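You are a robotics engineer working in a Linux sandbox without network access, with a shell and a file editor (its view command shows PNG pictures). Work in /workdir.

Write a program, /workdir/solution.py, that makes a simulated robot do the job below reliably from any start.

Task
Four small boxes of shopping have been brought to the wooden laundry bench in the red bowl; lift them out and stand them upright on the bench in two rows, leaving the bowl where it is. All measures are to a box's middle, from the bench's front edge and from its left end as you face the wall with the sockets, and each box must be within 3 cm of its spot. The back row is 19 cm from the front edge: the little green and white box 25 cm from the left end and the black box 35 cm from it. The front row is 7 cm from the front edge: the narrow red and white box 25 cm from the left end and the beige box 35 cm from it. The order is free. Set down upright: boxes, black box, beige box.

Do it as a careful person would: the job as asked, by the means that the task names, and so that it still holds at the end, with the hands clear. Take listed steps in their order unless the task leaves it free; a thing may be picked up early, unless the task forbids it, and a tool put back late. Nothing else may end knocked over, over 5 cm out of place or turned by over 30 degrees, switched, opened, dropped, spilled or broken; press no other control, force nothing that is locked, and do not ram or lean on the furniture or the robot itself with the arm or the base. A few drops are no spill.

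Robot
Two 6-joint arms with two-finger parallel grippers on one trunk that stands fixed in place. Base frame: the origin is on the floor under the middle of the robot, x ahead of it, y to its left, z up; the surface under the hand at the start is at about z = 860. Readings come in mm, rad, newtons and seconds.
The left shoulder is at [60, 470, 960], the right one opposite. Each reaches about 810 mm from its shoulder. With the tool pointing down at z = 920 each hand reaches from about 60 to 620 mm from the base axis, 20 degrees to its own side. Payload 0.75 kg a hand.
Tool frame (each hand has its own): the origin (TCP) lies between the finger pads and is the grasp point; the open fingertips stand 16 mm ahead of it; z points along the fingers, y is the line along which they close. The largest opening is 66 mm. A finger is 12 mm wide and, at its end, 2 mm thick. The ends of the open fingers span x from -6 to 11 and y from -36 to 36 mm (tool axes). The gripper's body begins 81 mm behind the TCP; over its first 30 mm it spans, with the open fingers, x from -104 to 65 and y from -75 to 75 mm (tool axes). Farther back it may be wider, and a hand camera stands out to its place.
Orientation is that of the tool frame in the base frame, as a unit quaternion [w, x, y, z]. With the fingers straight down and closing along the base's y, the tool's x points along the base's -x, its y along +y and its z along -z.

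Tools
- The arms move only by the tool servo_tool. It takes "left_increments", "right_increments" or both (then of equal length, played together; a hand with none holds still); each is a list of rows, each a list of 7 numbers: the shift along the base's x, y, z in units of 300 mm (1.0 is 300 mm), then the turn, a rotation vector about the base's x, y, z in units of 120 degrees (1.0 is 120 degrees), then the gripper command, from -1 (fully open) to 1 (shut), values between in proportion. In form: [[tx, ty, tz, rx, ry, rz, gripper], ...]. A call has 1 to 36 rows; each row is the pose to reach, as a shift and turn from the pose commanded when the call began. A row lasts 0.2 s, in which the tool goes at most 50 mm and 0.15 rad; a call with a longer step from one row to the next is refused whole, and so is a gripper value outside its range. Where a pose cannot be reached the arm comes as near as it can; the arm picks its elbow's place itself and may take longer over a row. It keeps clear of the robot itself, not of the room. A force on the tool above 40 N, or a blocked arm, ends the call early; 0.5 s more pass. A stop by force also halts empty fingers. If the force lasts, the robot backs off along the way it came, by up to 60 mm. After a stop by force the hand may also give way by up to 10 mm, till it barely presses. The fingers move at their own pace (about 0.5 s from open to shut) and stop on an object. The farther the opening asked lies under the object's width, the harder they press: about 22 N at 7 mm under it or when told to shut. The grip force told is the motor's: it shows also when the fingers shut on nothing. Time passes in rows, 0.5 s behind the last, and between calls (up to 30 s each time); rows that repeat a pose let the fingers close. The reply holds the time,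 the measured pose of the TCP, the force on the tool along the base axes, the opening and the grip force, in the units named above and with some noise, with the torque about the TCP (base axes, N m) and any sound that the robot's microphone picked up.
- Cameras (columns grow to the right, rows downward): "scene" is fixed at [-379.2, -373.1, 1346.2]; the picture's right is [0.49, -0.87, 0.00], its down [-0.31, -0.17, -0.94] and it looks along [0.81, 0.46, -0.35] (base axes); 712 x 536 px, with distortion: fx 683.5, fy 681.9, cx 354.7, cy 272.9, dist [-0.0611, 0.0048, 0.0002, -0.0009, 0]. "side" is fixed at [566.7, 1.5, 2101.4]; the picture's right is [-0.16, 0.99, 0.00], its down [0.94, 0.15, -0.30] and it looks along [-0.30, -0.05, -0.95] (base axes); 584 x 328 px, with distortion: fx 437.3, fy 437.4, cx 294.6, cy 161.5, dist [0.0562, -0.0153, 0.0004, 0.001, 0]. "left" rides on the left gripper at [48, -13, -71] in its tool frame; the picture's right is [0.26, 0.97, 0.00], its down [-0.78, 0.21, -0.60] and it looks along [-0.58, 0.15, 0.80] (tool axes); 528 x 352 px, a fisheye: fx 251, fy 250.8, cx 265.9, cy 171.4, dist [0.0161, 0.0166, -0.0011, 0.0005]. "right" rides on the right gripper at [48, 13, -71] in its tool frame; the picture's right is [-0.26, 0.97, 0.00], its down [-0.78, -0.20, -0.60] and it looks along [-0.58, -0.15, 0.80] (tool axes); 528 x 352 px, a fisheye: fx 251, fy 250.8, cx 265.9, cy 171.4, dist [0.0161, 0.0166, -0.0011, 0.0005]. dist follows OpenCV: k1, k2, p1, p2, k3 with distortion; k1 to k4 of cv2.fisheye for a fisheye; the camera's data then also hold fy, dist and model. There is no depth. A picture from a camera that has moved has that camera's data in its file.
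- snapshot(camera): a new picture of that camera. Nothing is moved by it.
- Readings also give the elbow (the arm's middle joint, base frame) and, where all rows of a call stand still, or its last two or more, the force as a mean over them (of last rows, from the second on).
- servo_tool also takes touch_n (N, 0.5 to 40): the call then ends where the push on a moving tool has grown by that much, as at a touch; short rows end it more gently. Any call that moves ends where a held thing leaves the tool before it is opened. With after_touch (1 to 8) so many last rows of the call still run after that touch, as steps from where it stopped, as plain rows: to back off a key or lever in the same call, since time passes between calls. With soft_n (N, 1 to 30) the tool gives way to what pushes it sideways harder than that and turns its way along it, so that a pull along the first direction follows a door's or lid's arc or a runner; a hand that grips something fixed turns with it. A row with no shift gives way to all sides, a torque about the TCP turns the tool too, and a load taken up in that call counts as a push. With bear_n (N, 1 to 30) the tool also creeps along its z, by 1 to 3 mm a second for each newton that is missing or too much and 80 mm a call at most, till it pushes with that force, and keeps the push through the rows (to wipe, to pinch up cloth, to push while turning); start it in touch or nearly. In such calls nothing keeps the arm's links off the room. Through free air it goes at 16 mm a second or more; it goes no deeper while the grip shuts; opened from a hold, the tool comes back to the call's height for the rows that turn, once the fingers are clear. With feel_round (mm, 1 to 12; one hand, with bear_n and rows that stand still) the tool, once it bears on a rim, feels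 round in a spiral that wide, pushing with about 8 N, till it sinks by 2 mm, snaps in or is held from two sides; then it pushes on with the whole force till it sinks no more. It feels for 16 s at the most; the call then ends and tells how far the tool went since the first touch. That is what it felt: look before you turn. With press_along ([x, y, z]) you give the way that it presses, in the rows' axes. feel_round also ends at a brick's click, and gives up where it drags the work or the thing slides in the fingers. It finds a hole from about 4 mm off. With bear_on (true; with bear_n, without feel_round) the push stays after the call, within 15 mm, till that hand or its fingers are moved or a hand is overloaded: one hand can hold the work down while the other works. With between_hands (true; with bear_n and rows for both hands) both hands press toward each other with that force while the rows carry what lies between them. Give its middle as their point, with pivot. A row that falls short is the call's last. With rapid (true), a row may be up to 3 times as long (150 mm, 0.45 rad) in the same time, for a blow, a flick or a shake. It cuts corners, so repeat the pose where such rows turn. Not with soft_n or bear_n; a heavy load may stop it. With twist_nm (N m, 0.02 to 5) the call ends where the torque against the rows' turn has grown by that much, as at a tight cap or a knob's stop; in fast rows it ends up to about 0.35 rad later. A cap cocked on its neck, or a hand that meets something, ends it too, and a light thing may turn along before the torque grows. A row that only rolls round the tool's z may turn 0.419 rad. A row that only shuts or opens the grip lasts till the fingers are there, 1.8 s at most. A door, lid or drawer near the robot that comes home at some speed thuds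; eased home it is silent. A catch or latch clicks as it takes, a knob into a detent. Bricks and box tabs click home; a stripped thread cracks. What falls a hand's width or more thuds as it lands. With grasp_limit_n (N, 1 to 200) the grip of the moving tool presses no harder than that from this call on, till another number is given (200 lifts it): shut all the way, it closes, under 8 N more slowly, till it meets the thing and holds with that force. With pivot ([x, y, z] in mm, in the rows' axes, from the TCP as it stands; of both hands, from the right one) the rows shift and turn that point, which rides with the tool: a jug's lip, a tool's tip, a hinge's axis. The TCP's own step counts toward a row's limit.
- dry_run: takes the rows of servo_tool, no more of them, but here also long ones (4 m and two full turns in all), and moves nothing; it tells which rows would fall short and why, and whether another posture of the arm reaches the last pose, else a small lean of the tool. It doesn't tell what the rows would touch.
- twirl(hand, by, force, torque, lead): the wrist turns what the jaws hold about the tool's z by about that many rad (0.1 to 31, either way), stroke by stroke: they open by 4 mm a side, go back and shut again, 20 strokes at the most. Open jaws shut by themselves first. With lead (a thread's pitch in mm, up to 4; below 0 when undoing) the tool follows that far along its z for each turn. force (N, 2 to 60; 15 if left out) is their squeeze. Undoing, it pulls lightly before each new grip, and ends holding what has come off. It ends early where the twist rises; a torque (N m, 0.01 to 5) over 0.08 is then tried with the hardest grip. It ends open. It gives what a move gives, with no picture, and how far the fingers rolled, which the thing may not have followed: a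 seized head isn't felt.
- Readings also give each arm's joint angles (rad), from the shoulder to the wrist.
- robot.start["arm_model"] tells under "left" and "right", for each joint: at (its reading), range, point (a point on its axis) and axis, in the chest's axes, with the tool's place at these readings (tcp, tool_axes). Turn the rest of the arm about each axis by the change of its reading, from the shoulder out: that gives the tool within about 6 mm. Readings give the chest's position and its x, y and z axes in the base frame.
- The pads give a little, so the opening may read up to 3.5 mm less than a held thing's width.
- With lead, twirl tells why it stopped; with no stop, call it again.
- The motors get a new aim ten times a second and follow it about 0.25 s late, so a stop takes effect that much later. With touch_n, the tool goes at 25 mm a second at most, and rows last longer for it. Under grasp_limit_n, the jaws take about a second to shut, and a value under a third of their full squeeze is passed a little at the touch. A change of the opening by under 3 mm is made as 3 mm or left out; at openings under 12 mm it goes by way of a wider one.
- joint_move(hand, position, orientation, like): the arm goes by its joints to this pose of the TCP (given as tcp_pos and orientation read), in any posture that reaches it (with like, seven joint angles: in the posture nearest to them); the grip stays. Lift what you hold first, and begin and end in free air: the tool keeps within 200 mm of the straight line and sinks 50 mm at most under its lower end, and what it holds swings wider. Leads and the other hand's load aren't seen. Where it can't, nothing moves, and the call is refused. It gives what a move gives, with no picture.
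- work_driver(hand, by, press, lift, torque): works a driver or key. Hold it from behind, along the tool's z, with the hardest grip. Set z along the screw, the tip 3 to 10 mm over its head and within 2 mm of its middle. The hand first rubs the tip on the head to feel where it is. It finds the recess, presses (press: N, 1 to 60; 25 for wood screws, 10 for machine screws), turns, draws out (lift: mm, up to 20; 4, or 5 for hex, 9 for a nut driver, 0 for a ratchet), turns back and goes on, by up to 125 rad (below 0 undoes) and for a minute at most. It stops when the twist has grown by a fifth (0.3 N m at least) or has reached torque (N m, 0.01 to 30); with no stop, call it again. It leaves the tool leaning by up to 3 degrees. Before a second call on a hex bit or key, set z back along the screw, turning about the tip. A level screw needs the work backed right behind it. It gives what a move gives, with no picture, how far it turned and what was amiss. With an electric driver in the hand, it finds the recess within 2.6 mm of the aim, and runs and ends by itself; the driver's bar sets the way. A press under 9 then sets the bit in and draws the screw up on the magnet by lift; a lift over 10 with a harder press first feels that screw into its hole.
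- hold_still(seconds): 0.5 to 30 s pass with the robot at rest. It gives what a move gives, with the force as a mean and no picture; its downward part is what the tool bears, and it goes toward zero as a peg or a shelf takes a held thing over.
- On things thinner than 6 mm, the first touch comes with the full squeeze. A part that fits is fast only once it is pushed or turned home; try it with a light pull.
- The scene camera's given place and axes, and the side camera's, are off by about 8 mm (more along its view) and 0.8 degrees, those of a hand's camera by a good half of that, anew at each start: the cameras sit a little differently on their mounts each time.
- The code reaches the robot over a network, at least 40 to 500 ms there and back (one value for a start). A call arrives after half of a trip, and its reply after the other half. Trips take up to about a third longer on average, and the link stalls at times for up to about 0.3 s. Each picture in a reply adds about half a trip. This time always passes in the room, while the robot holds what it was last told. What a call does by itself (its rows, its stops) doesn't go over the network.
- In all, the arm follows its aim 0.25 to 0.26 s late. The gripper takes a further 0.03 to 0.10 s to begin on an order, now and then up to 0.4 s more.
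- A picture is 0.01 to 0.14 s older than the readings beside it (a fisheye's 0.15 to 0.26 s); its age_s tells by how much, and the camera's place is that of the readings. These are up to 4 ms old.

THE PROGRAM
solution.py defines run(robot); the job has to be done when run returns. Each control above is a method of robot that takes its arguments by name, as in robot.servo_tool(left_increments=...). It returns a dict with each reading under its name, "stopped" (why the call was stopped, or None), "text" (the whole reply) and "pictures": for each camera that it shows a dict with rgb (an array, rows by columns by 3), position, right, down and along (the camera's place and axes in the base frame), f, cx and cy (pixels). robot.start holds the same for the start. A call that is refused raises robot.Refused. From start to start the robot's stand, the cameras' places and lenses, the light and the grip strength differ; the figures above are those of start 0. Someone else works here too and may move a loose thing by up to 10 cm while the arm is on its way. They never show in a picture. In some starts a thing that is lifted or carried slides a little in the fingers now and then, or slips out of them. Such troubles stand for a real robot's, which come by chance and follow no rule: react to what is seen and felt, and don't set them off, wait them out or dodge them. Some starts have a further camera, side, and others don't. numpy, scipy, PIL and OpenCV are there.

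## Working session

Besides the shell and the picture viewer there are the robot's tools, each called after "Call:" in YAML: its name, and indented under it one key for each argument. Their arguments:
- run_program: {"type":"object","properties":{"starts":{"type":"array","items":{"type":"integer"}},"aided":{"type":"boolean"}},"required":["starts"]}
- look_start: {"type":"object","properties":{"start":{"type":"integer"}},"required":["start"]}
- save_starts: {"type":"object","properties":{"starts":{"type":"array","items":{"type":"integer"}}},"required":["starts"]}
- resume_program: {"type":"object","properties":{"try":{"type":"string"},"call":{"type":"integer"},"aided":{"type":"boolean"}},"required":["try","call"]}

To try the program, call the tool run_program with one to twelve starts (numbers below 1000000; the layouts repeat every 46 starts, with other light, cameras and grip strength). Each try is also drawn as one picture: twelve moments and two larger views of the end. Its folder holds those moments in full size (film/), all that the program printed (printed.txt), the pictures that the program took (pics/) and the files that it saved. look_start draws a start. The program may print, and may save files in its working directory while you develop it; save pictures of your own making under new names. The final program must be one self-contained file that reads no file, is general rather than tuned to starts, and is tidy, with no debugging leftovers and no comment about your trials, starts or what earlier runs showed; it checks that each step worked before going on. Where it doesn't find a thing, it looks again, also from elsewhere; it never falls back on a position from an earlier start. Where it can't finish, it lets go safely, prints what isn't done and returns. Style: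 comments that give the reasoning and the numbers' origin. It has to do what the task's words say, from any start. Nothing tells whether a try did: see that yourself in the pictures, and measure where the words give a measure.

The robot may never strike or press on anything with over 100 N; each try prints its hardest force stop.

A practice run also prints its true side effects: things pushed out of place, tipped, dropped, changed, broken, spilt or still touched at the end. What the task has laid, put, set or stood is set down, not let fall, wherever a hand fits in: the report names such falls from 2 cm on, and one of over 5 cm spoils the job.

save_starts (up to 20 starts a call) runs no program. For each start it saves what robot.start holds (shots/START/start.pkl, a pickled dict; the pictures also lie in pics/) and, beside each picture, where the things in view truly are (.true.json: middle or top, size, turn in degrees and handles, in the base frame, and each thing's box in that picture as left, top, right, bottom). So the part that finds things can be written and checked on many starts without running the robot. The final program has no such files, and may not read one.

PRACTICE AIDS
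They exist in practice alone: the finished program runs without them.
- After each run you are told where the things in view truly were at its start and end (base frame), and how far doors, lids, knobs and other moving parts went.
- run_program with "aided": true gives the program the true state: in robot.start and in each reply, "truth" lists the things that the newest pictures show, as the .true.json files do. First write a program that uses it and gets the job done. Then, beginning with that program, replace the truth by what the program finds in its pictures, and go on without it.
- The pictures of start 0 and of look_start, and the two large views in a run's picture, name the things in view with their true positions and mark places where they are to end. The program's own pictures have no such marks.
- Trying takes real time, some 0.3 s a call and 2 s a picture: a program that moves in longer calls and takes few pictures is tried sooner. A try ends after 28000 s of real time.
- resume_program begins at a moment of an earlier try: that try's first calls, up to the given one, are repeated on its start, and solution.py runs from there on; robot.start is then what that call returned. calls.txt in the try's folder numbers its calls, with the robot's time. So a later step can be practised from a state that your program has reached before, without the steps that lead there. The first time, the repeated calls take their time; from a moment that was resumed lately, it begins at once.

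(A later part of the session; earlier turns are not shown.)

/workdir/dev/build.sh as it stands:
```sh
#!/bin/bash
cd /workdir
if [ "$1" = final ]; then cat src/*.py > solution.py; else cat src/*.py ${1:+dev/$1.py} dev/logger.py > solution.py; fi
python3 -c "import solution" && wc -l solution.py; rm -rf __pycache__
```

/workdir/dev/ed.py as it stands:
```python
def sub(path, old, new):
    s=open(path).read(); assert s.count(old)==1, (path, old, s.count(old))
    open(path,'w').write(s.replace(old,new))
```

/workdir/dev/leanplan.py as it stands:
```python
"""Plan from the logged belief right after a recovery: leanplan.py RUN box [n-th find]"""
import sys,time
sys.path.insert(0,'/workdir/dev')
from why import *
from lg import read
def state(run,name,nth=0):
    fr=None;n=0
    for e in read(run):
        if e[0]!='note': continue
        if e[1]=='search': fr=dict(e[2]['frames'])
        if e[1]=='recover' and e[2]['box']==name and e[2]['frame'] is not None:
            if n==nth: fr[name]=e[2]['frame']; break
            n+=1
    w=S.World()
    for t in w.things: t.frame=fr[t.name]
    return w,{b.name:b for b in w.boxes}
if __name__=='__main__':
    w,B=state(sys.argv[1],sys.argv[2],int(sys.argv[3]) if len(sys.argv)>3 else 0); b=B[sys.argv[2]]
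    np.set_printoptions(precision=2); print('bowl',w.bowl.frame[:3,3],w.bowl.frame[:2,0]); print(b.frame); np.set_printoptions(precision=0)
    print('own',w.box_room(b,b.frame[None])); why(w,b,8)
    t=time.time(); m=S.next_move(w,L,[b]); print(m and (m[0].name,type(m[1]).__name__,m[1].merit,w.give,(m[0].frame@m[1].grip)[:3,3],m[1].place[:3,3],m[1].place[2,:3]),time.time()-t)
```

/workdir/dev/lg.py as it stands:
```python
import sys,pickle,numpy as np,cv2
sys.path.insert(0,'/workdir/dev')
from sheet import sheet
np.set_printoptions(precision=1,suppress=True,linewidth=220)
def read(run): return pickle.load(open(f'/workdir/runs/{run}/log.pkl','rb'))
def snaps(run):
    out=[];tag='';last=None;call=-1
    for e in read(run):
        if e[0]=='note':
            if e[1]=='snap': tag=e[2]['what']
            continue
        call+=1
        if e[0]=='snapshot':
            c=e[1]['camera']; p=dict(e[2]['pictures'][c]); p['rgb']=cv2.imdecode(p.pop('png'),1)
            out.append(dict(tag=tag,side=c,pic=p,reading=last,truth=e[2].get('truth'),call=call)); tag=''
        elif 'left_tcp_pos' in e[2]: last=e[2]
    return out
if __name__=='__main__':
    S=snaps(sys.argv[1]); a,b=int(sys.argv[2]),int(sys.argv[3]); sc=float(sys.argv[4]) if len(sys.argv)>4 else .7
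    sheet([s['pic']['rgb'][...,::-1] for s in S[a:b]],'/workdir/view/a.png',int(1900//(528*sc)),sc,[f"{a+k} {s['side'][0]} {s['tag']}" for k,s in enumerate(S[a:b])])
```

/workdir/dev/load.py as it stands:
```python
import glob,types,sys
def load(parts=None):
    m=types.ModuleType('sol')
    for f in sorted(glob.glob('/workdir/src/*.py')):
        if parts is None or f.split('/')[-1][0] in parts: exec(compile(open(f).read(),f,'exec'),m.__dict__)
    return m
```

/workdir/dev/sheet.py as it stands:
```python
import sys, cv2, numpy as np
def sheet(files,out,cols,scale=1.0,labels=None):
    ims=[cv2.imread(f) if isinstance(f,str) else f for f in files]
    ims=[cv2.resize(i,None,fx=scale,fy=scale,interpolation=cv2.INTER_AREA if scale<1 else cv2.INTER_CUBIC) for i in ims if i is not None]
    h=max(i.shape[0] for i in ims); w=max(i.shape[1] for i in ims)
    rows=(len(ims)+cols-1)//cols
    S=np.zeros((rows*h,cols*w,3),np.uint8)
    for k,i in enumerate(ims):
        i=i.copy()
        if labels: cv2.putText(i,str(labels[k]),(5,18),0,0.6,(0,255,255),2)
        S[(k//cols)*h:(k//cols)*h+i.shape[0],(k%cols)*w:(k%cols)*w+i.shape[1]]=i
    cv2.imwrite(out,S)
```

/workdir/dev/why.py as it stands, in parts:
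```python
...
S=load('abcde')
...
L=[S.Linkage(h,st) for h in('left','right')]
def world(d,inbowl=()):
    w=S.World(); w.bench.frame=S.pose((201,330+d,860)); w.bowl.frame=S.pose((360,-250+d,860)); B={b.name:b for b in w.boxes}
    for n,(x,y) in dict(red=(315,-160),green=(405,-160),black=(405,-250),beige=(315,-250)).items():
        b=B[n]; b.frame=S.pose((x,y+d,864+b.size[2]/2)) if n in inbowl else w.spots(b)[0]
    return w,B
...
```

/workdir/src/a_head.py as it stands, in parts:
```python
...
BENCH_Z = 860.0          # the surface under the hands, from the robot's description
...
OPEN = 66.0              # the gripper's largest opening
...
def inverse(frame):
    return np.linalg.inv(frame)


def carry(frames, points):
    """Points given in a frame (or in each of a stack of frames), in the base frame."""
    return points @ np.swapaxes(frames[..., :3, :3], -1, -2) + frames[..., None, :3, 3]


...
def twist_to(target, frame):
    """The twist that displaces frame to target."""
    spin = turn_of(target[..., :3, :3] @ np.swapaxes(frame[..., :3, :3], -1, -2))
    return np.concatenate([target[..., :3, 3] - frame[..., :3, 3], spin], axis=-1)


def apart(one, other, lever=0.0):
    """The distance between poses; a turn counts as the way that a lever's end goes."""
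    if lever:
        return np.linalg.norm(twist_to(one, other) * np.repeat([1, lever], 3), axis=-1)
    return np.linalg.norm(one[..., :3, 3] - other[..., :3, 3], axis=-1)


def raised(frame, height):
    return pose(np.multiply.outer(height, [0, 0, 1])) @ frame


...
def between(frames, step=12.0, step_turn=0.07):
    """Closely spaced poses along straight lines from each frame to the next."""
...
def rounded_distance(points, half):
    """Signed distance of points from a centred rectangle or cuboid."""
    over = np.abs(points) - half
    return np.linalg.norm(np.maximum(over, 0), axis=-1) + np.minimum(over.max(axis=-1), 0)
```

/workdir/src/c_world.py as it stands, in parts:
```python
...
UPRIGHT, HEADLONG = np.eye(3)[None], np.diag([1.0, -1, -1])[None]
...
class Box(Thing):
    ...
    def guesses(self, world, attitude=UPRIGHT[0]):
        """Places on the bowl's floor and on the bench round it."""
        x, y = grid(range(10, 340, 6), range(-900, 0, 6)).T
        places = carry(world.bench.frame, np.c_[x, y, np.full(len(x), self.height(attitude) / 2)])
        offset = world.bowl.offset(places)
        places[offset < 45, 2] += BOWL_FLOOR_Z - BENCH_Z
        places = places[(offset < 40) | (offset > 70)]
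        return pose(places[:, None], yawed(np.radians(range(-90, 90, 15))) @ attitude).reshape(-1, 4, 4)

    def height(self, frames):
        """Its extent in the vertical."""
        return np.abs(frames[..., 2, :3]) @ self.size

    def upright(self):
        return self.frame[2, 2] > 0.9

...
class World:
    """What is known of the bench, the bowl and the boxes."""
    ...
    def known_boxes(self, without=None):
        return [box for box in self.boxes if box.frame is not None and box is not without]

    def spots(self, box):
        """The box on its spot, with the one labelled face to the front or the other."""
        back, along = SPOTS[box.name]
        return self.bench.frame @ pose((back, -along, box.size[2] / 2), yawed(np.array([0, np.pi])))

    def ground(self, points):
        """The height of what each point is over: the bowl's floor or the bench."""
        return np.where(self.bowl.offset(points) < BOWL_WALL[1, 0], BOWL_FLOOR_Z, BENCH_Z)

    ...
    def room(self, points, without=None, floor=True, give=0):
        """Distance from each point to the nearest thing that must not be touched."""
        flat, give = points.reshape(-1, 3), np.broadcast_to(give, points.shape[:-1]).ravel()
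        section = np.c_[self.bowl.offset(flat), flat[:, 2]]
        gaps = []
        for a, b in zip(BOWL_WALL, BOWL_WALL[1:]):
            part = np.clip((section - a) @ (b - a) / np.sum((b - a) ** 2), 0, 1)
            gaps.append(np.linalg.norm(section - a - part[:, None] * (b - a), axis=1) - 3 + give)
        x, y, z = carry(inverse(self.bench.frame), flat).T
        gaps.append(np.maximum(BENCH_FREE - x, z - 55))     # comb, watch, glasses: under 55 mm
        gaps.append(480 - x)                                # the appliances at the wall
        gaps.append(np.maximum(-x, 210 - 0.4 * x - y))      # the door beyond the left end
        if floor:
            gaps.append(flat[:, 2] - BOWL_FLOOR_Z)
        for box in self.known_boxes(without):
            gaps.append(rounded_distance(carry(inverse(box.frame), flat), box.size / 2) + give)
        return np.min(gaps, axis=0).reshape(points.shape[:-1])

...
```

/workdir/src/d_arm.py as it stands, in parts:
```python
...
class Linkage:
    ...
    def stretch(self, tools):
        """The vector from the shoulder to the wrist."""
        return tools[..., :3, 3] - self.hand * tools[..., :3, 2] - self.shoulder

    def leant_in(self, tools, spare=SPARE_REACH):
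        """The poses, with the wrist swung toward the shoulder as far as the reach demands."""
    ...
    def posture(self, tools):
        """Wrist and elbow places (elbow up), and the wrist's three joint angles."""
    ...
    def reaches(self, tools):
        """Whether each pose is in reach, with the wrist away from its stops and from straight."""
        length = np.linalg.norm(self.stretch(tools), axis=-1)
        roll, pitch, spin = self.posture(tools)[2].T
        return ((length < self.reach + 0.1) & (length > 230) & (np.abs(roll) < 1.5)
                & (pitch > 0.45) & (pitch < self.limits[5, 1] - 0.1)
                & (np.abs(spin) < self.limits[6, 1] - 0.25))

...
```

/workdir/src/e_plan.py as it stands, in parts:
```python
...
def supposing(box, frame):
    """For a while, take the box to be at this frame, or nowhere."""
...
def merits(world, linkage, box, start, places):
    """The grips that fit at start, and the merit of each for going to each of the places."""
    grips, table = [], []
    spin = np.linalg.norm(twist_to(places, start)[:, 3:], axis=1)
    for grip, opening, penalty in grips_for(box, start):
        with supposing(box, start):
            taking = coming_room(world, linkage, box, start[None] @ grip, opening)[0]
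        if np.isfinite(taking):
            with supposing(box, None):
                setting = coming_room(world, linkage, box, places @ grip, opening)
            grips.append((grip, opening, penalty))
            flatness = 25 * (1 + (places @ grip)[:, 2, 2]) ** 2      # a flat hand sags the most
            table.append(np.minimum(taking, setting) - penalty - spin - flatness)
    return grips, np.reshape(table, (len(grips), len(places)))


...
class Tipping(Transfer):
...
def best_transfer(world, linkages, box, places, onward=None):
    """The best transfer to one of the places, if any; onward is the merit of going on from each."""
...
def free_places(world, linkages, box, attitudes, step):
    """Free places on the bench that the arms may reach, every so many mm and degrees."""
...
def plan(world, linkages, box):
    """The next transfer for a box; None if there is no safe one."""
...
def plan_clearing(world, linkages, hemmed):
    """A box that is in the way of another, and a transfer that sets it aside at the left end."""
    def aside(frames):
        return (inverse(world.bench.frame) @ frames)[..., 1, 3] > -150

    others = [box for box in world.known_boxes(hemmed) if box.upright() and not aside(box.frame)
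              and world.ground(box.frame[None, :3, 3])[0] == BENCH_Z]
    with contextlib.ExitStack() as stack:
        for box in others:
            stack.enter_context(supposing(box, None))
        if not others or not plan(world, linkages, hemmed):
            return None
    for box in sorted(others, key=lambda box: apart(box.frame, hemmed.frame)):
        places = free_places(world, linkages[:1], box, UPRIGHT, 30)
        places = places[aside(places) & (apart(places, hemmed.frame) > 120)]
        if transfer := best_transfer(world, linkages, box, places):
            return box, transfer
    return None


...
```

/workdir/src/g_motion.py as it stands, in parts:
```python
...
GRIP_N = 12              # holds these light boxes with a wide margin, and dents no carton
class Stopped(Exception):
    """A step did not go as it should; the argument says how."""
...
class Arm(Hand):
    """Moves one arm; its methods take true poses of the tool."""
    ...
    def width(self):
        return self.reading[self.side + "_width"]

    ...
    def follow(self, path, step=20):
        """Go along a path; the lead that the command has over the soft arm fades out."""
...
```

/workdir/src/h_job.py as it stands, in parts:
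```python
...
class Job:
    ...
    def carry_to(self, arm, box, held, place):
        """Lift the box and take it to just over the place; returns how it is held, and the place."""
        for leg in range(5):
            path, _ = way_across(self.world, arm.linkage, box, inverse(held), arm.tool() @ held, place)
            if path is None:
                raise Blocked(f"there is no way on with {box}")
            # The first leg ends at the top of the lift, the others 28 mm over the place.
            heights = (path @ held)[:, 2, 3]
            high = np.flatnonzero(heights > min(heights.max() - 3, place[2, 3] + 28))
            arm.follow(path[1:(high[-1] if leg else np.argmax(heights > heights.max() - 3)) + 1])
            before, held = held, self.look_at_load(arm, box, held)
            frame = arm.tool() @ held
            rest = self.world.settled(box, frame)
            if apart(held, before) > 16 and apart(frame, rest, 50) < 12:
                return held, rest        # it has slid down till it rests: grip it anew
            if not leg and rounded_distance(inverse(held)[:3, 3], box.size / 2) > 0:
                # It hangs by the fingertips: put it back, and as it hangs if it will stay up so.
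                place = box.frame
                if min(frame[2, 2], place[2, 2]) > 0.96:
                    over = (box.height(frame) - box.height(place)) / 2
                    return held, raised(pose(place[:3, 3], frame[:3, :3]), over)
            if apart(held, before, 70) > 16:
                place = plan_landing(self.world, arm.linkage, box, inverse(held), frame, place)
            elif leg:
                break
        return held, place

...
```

```bash
cd /workdir; export OMP_NUM_THREADS=1; python3 dev/show.py 031_start70 txrH | cut -c1-170 | head -30; python3 dev/leanplan.py 031_start70 green
```

```text
[18] t=45 black right room 16 [ 407. -244.  938.] y-88 l-0 -> [395. -25. 934.] y-88 l-0
[42] t=89 red right room 21 [ 312. -161.  953.] y91 l25 -> [269.  71. 949.] y1 l25
   !! call 56 ['heard: thud']
   ** [56] ('test drop at [ 313. -157. 1064.]',)
      recover red true [273.0, -167.0, 928.0] tilt 30 high [129.] err [-3.  1. -2.] up [-0.   0.5  0.9] votes [0.0, 0.0, 0.0]
[63] t=131 green right room 22 [ 402. -159.  916.] y90 l25 -> [242. 123. 912.] y90 l25
   !! call 78 ['heard: thud']
   ** [78] ('test drop at [ 397. -146. 1111.]',)
      recover green true [360.0, -160.0, 876.0] tilt 90 high [25.] err [-4.  1.  0.] up [-1.  0. -0.] votes [0.13, 0.69, 0.53]
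[85] t=199 beige right room 22 [ 312. -249.  938.] y-90 l5 -> [268. -28. 934.] y-89 l5
[109] t=272 red right room 11 [ 256. -167.  952.] y-179 l-0 -> [267.  72. 949.] y90 l29
  #41 hand w49.0 change [-5.4 -0.  -2.9  0.2 -1.7 -0.1] tilt 26 err [-6.  1. -1.] truetilt 31
      recover red true [271.0, 62.0, 920.0] tilt 0 high [120.] err [-5.  2. -0.] up [0. 0. 1.] votes [0.0, 0.0, 0.69]
      recover beige true [271.0, -29.0, 910.0] tilt 0 high [100.] err [109.   1.  -0.] up [0. 0. 1.] votes [0.0, 0.0, 0.0]
[142] t=375 red left room 22 [266.  64. 936.] y0 l15 -> [266.  80. 936.] y90 l15
[165] t=441 red left room 22 [263.  78. 936.] y-90 l15 -> [272. 220. 936.] y-90 l15
[189] t=509 red left room 22 [272. 219. 936.] y-90 l15 -> [267.  80. 936.] y-90 l15
[212] t=570 red left room 22 [268.  78. 936.] y180 l15 -> [421. 190. 936.] y-180 l15
[235] t=635 red left room 22 [426. 189. 936.] y-0 l15 -> [267.  80. 936.] y0 l15
[259] t=704 red left room 22 [263.  79. 936.] y180 l15 -> [241. 250. 936.] y-180 l15
[283] t=774 red left room 22 [248. 249. 936.] y180 l15 -> [267.  80. 936.] y-180 l15
[306] t=835 red left room 22 [272.  79. 936.] y180 l15 -> [422. 190. 936.] y-180 l15
[329] t=898 red left room 22 [430. 189. 936.] y-180 l15 -> [267.  80. 936.] y-180 l15
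[352] t=960 red left room 22 [273.  76. 936.] y90 l15 -> [392. 190. 936.] y90 l15
[376] t=1030 red left room 22 [394. 189. 936.] y90 l15 -> [267.  79. 936.] y90 l15
[399] t=1093 red left room 22 [266.  78. 936.] y90 l15 -> [392. 280. 936.] y90 l15
[422] t=1156 red left room 22 [393. 279. 936.] y90 l15 -> [267.  79. 936.] y90 l15
[445] t=1219 red left room 22 [266.  77. 936.] y180 l15 -> [272. 219. 936.] y-180 l15
  #142 hand w48.9 change [-4.1  0.1  1.   0.1 -1.3 -0. ] tilt 4 err [-10.   3.   1.] truetilt 3
[469] t=1289 red left room 22 [274. 217. 936.] y-90 l15 -> [267.  79. 936.] y-90 l15
bowl [ 356.49 -248.24  860.  ] [1.   0.01]
[[   0.     -0.04   -1.    356.31]
 [  -0.     -1.      0.04 -159.01]
 [  -1.      0.     -0.    876.5 ]
 [   0.      0.      0.      1.  ]]
own [-2.]
    right [-15. -17.] [ 332. -158.  884.] y-2 z [-3.  0. -9.] slack 113 -inf
    right [-15. -17.] [ 332. -158.  884.] y178 z [-3.  0. -9.] slack 113 -inf
    right [-15. -17.] [ 342. -158.  884.] y-2 z [-3.  0. -9.] slack 105 -inf
    right [-15. -17.] [ 342. -158.  884.] y178 z [-3.  0. -9.] slack 105 -inf
    right [-16. -17.] [ 374. -160.  884.] y-2 z [ 3. -0. -9.] slack 172 -inf
    right [-16. -17.] [ 342. -158.  884.] y-2 z [ 3. -0. -9.] slack 189 -inf
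    right [-16. -18.] [ 374. -160.  884.] y178 z [-3.  0. -9.] slack 83 -inf
    right [-18. -18.] [ 374. -160.  884.] y-2 z [-3.  0. -9.] slack 83 -inf
None 94.01026558876038
```

```bash
cd /workdir; export OMP_NUM_THREADS=1; cat > /tmp/t.py <<'EOF'
import sys; sys.path.insert(0,'/workdir/dev')
from why import *
from lg import read
L_=read('031_start74'); fr=None
for e in L_:
    if e[0]!='note': continue
    if e[1]=='look': fr=e[2]['frames']
    if e[1]=='transfer': tr=e[2]
    if e[1]=='hand': h=e[2]
w=S.World()
for t in w.things: t.frame=fr[t.name]
b=[x for x in w.boxes if x.name=='beige'][0]; lk=L[0]
np.set_printoptions(precision=2)
held=h['after']; grip=S.inverse(held); start=h['tool']@held; place=w.spots(b); place=place[np.argmin(S.apart(place@grip,tr['put'],100))]
print(lk.limits)
for s,g in ((start,grip),(b.frame,S.inverse(b.frame)@tr['take'])):
  for lift in (45,80,115,145):
    level=860+lift+50
    frames=S.between([s,S.raised(s,max(level-s[2,3],0)),S.raised(place,level-place[2,3]),place]); tools=lk.leant_in(frames@g)
    J=lk.posture(tools)[2]; ln=np.linalg.norm(lk.stretch(tools),axis=1); print(lift,lk.reaches(tools).all(),J.min(0),J.max(0),ln.min(),ln.max()-lk.reach)
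EOF
python3 /tmp/t.py
```

```text
[[-3.05  3.05]
 [-1.82  1.22]
 [ 0.    0.  ]
 [ 0.03  3.11]
 [-3.05  3.05]
 [-1.83  2.2 ]
 [-3.05  3.05]]
45 False [-1.45  0.56 -3.12] [-0.73  1.19  3.1 ] 265.2304902516144 -246.4605042348917
80 False [-1.45  0.56 -3.1 ] [-0.7   1.29  3.11] 265.2304902516144 -230.91241568475067
115 False [-1.45  0.56 -3.14] [-0.68  1.39  3.07] 265.2304902516144 -212.71963036071833
145 False [-1.45  0.56 -3.07] [-0.67  1.48  3.14] 265.2304902516144 -195.29946957414364
45 True [-1.34  0.56 -1.2 ] [-0.76  1.2   1.84] 237.45716752697345 -242.15957418186815
80 True [-1.34  0.56 -1.3 ] [-0.73  1.3   1.84] 237.45716752697345 -226.03755756461055
115 True [-1.34  0.56 -1.39] [-0.71  1.4   1.84] 237.45716752697345 -207.35693578851357
145 True [-1.34  0.56 -1.46] [-0.7   1.48  1.84] 237.45716752697345 -189.5814011719889
```

```bash
cd /workdir; export OMP_NUM_THREADS=1; python3 - <<'EOF'
import sys; sys.path.insert(0,'dev')
from ed import sub
sub('src/e_plan.py','''    spin = np.linalg.norm(twist_to(places, start)[:, 3:], axis=1)
''','''    spin = np.linalg.norm(twist_to(places, start)[:, 3:], axis=1)
    spin[spin > 2.9] = np.inf        # a half turn could come to go either way round
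''')
sub('src/e_plan.py','''    others = [box for box in world.known_boxes(hemmed) if box.upright() and not aside(box.frame)
              and world.ground(box.frame[None, :3, 3])[0] == BENCH_Z]
    with contextlib.ExitStack() as stack:
        for box in others:
            stack.enter_context(supposing(box, None))
        if not others or not plan(world, linkages, hemmed):
            return None
    for box in sorted(others, key=lambda box: apart(box.frame, hemmed.frame)):
        places = free_places(world, linkages[:1], box, UPRIGHT, 30)
        places = places[aside(places) & (apart(places, hemmed.frame) > 120)]
        if transfer := best_transfer(world, linkages, box, places):
            return box, transfer
    return None
''','''    moves = []
    for box in sorted(world.known_boxes(hemmed), key=lambda box: apart(box.frame, hemmed.frame)):
        if box.upright() and not aside(box.frame) and world.ground(box.frame[None, :3, 3]) == BENCH_Z:
            places = free_places(world, linkages[:1], box, UPRIGHT, 30)
            places = places[aside(places) & (apart(places, hemmed.frame) > 120)]
            if transfer := best_transfer(world, linkages, box, places):
                moves.append((box, transfer))
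    with contextlib.ExitStack() as stack:
        for box, _ in moves:
            stack.enter_context(supposing(box, None))
        return moves[0] if moves and plan(world, linkages, hemmed) else None
''')
sub('src/c_world.py','''        places = places[(offset < 40) | (offset > 70)]
''','''        places = places[(offset < 40) | (offset > 70)]
        for box in world.known_boxes(self):
            if not box.doubted:
                places = places[box.distance(places) > 6]
''')
sub('src/c_world.py','''    def upright(self):
''','''    def distance(self, points):
        return rounded_distance(carry(inverse(self.frame), points), self.size / 2)

    def upright(self):
''')
sub('src/c_world.py','''        for box in self.known_boxes(without):
            gaps.append(rounded_distance(carry(inverse(box.frame), flat), box.size / 2) + give)
''','''        gaps += [box.distance(flat) + give for box in self.known_boxes(without)]
''')
sub('src/c_world.py','''        """Places on the bowl's floor and on the bench round it."""''','''        """Free places on the bowl's floor and on the bench round it."""''')
sub('src/h_job.py','''            arm.follow(path[1:(high[-1] if leg else np.argmax(heights > heights.max() - 3)) + 1])
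''','''            end = high[-1] if leg else np.argmax(heights > heights.max() - 3)
            arm.follow(path[1:max(end, 1) + 1])
''')
EOF
grep -n "follow(" src/*.py; sed -n 1,200p dev/dropper2.py
```

```text
src/g_motion.py:63:    def follow(self, path, step=20):
src/g_motion.py:104:            self.follow(path[1:], 40)
src/g_motion.py:112:        self.follow(self.linkage.leant_in(between([here, backed(here, distance)]))[1:])
src/h_job.py:124:        arm.follow(between([arm.tool(), hover])[1:])
src/h_job.py:176:            arm.follow(path[1:max(end, 1) + 1])


# ---- development: let the wide boxes go on the way, to practise the recovery
_rng=np.random.default_rng(); _play=Arm.play; _DROPS={'black':0,'beige':0}; _NOW=[None]; _move=Job.move
def _note_move(self,box,tr):
    _NOW[0]=box.name; print('move',box.name,type(tr).__name__,tr.linkage.side,'from',box.frame[:3,3].round(),'up',box.frame[2,:3].round(2),'to',tr.place[:3,3].round(),'up',tr.place[2,:3].round(1),'merit %.0f'%tr.merit,'t',self.left.reading['time'] if tr.linkage.side=='left' else self.right.reading['time'])
    return _move(self,box,tr)
Job.move=_note_move
def _drop_play(self,commands,step,rest=2):
    if self.opening==0 and len(commands)>6 and _DROPS.get(_NOW[0],9)<1 and _rng.random()<0.6:
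        rows=between([self.command,*commands],20,0.12)[1:36]; k=int(_rng.integers(1,len(rows))); part=rows[:k+2]
        if part[k-1][2,3]>1040:
            _DROPS[_NOW[0]]+=1
            tw=twist_to(part,self.command)/np.repeat([300,np.radians(120)],3); g=np.ones(len(part)); g[k-1:]=1-2*min(OPEN,self.width()+8)/OPEN
            tw[k-1:,3:]+=np.minimum(np.arange(1,len(part)-k+2),2)[:,None]*0.0
            self.reading=self.robot.servo_tool(**{self.side+'_increments':np.c_[tw,g].tolist()},grasp_limit_n=GRIP_N); self.command=part[-1]
            raise Stopped(f'test drop at {part[k-1][:3,3].round()}')
    return _play(self,commands,step,rest)
Arm.play=_drop_play
```

```bash
cd /workdir; cat > dev/dropper4.py <<'EOF'


# ---- development: let one box go somewhere on the way, to practise the recovery
_rng=np.random.default_rng(); _play=Arm.play; _DROPS={str(_rng.choice(['green','beige','black','red'])):0}; _NOW=[None]; _move=Job.move
def _note_move(self,box,tr):
    _NOW[0]=box.name
    return _move(self,box,tr)
Job.move=_note_move
def _drop_play(self,commands,step,rest=2):
    if self.opening==0 and len(commands)>6 and _DROPS.get(_NOW[0],9)<1:
        rows=between([self.command,*commands],20,0.12)[1:36]; high=[k for k in range(1,len(rows)) if rows[k-1][2,3]>1020]
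        if high and (len(high)>8 or _rng.random()<0.4):
            k=int(_rng.choice(high)); part=rows[:k+2]
            _DROPS[_NOW[0]]+=1
            tw=twist_to(part,self.command)/np.repeat([300,np.radians(120)],3); g=np.ones(len(part)); g[k-1:]=1-2*min(OPEN,self.width()+8)/OPEN
            self.reading=self.robot.servo_tool(**{self.side+'_increments':np.c_[tw,g].tolist()},grasp_limit_n=GRIP_N); self.command=part[-1]
            raise Stopped(f'test drop of {_NOW[0]} at {part[k-1][:3,3].round()}')
    return _play(self,commands,step,rest)
Arm.play=_drop_play
EOF
dev/build.sh dropper4
```

```text
1772 solution.py
```

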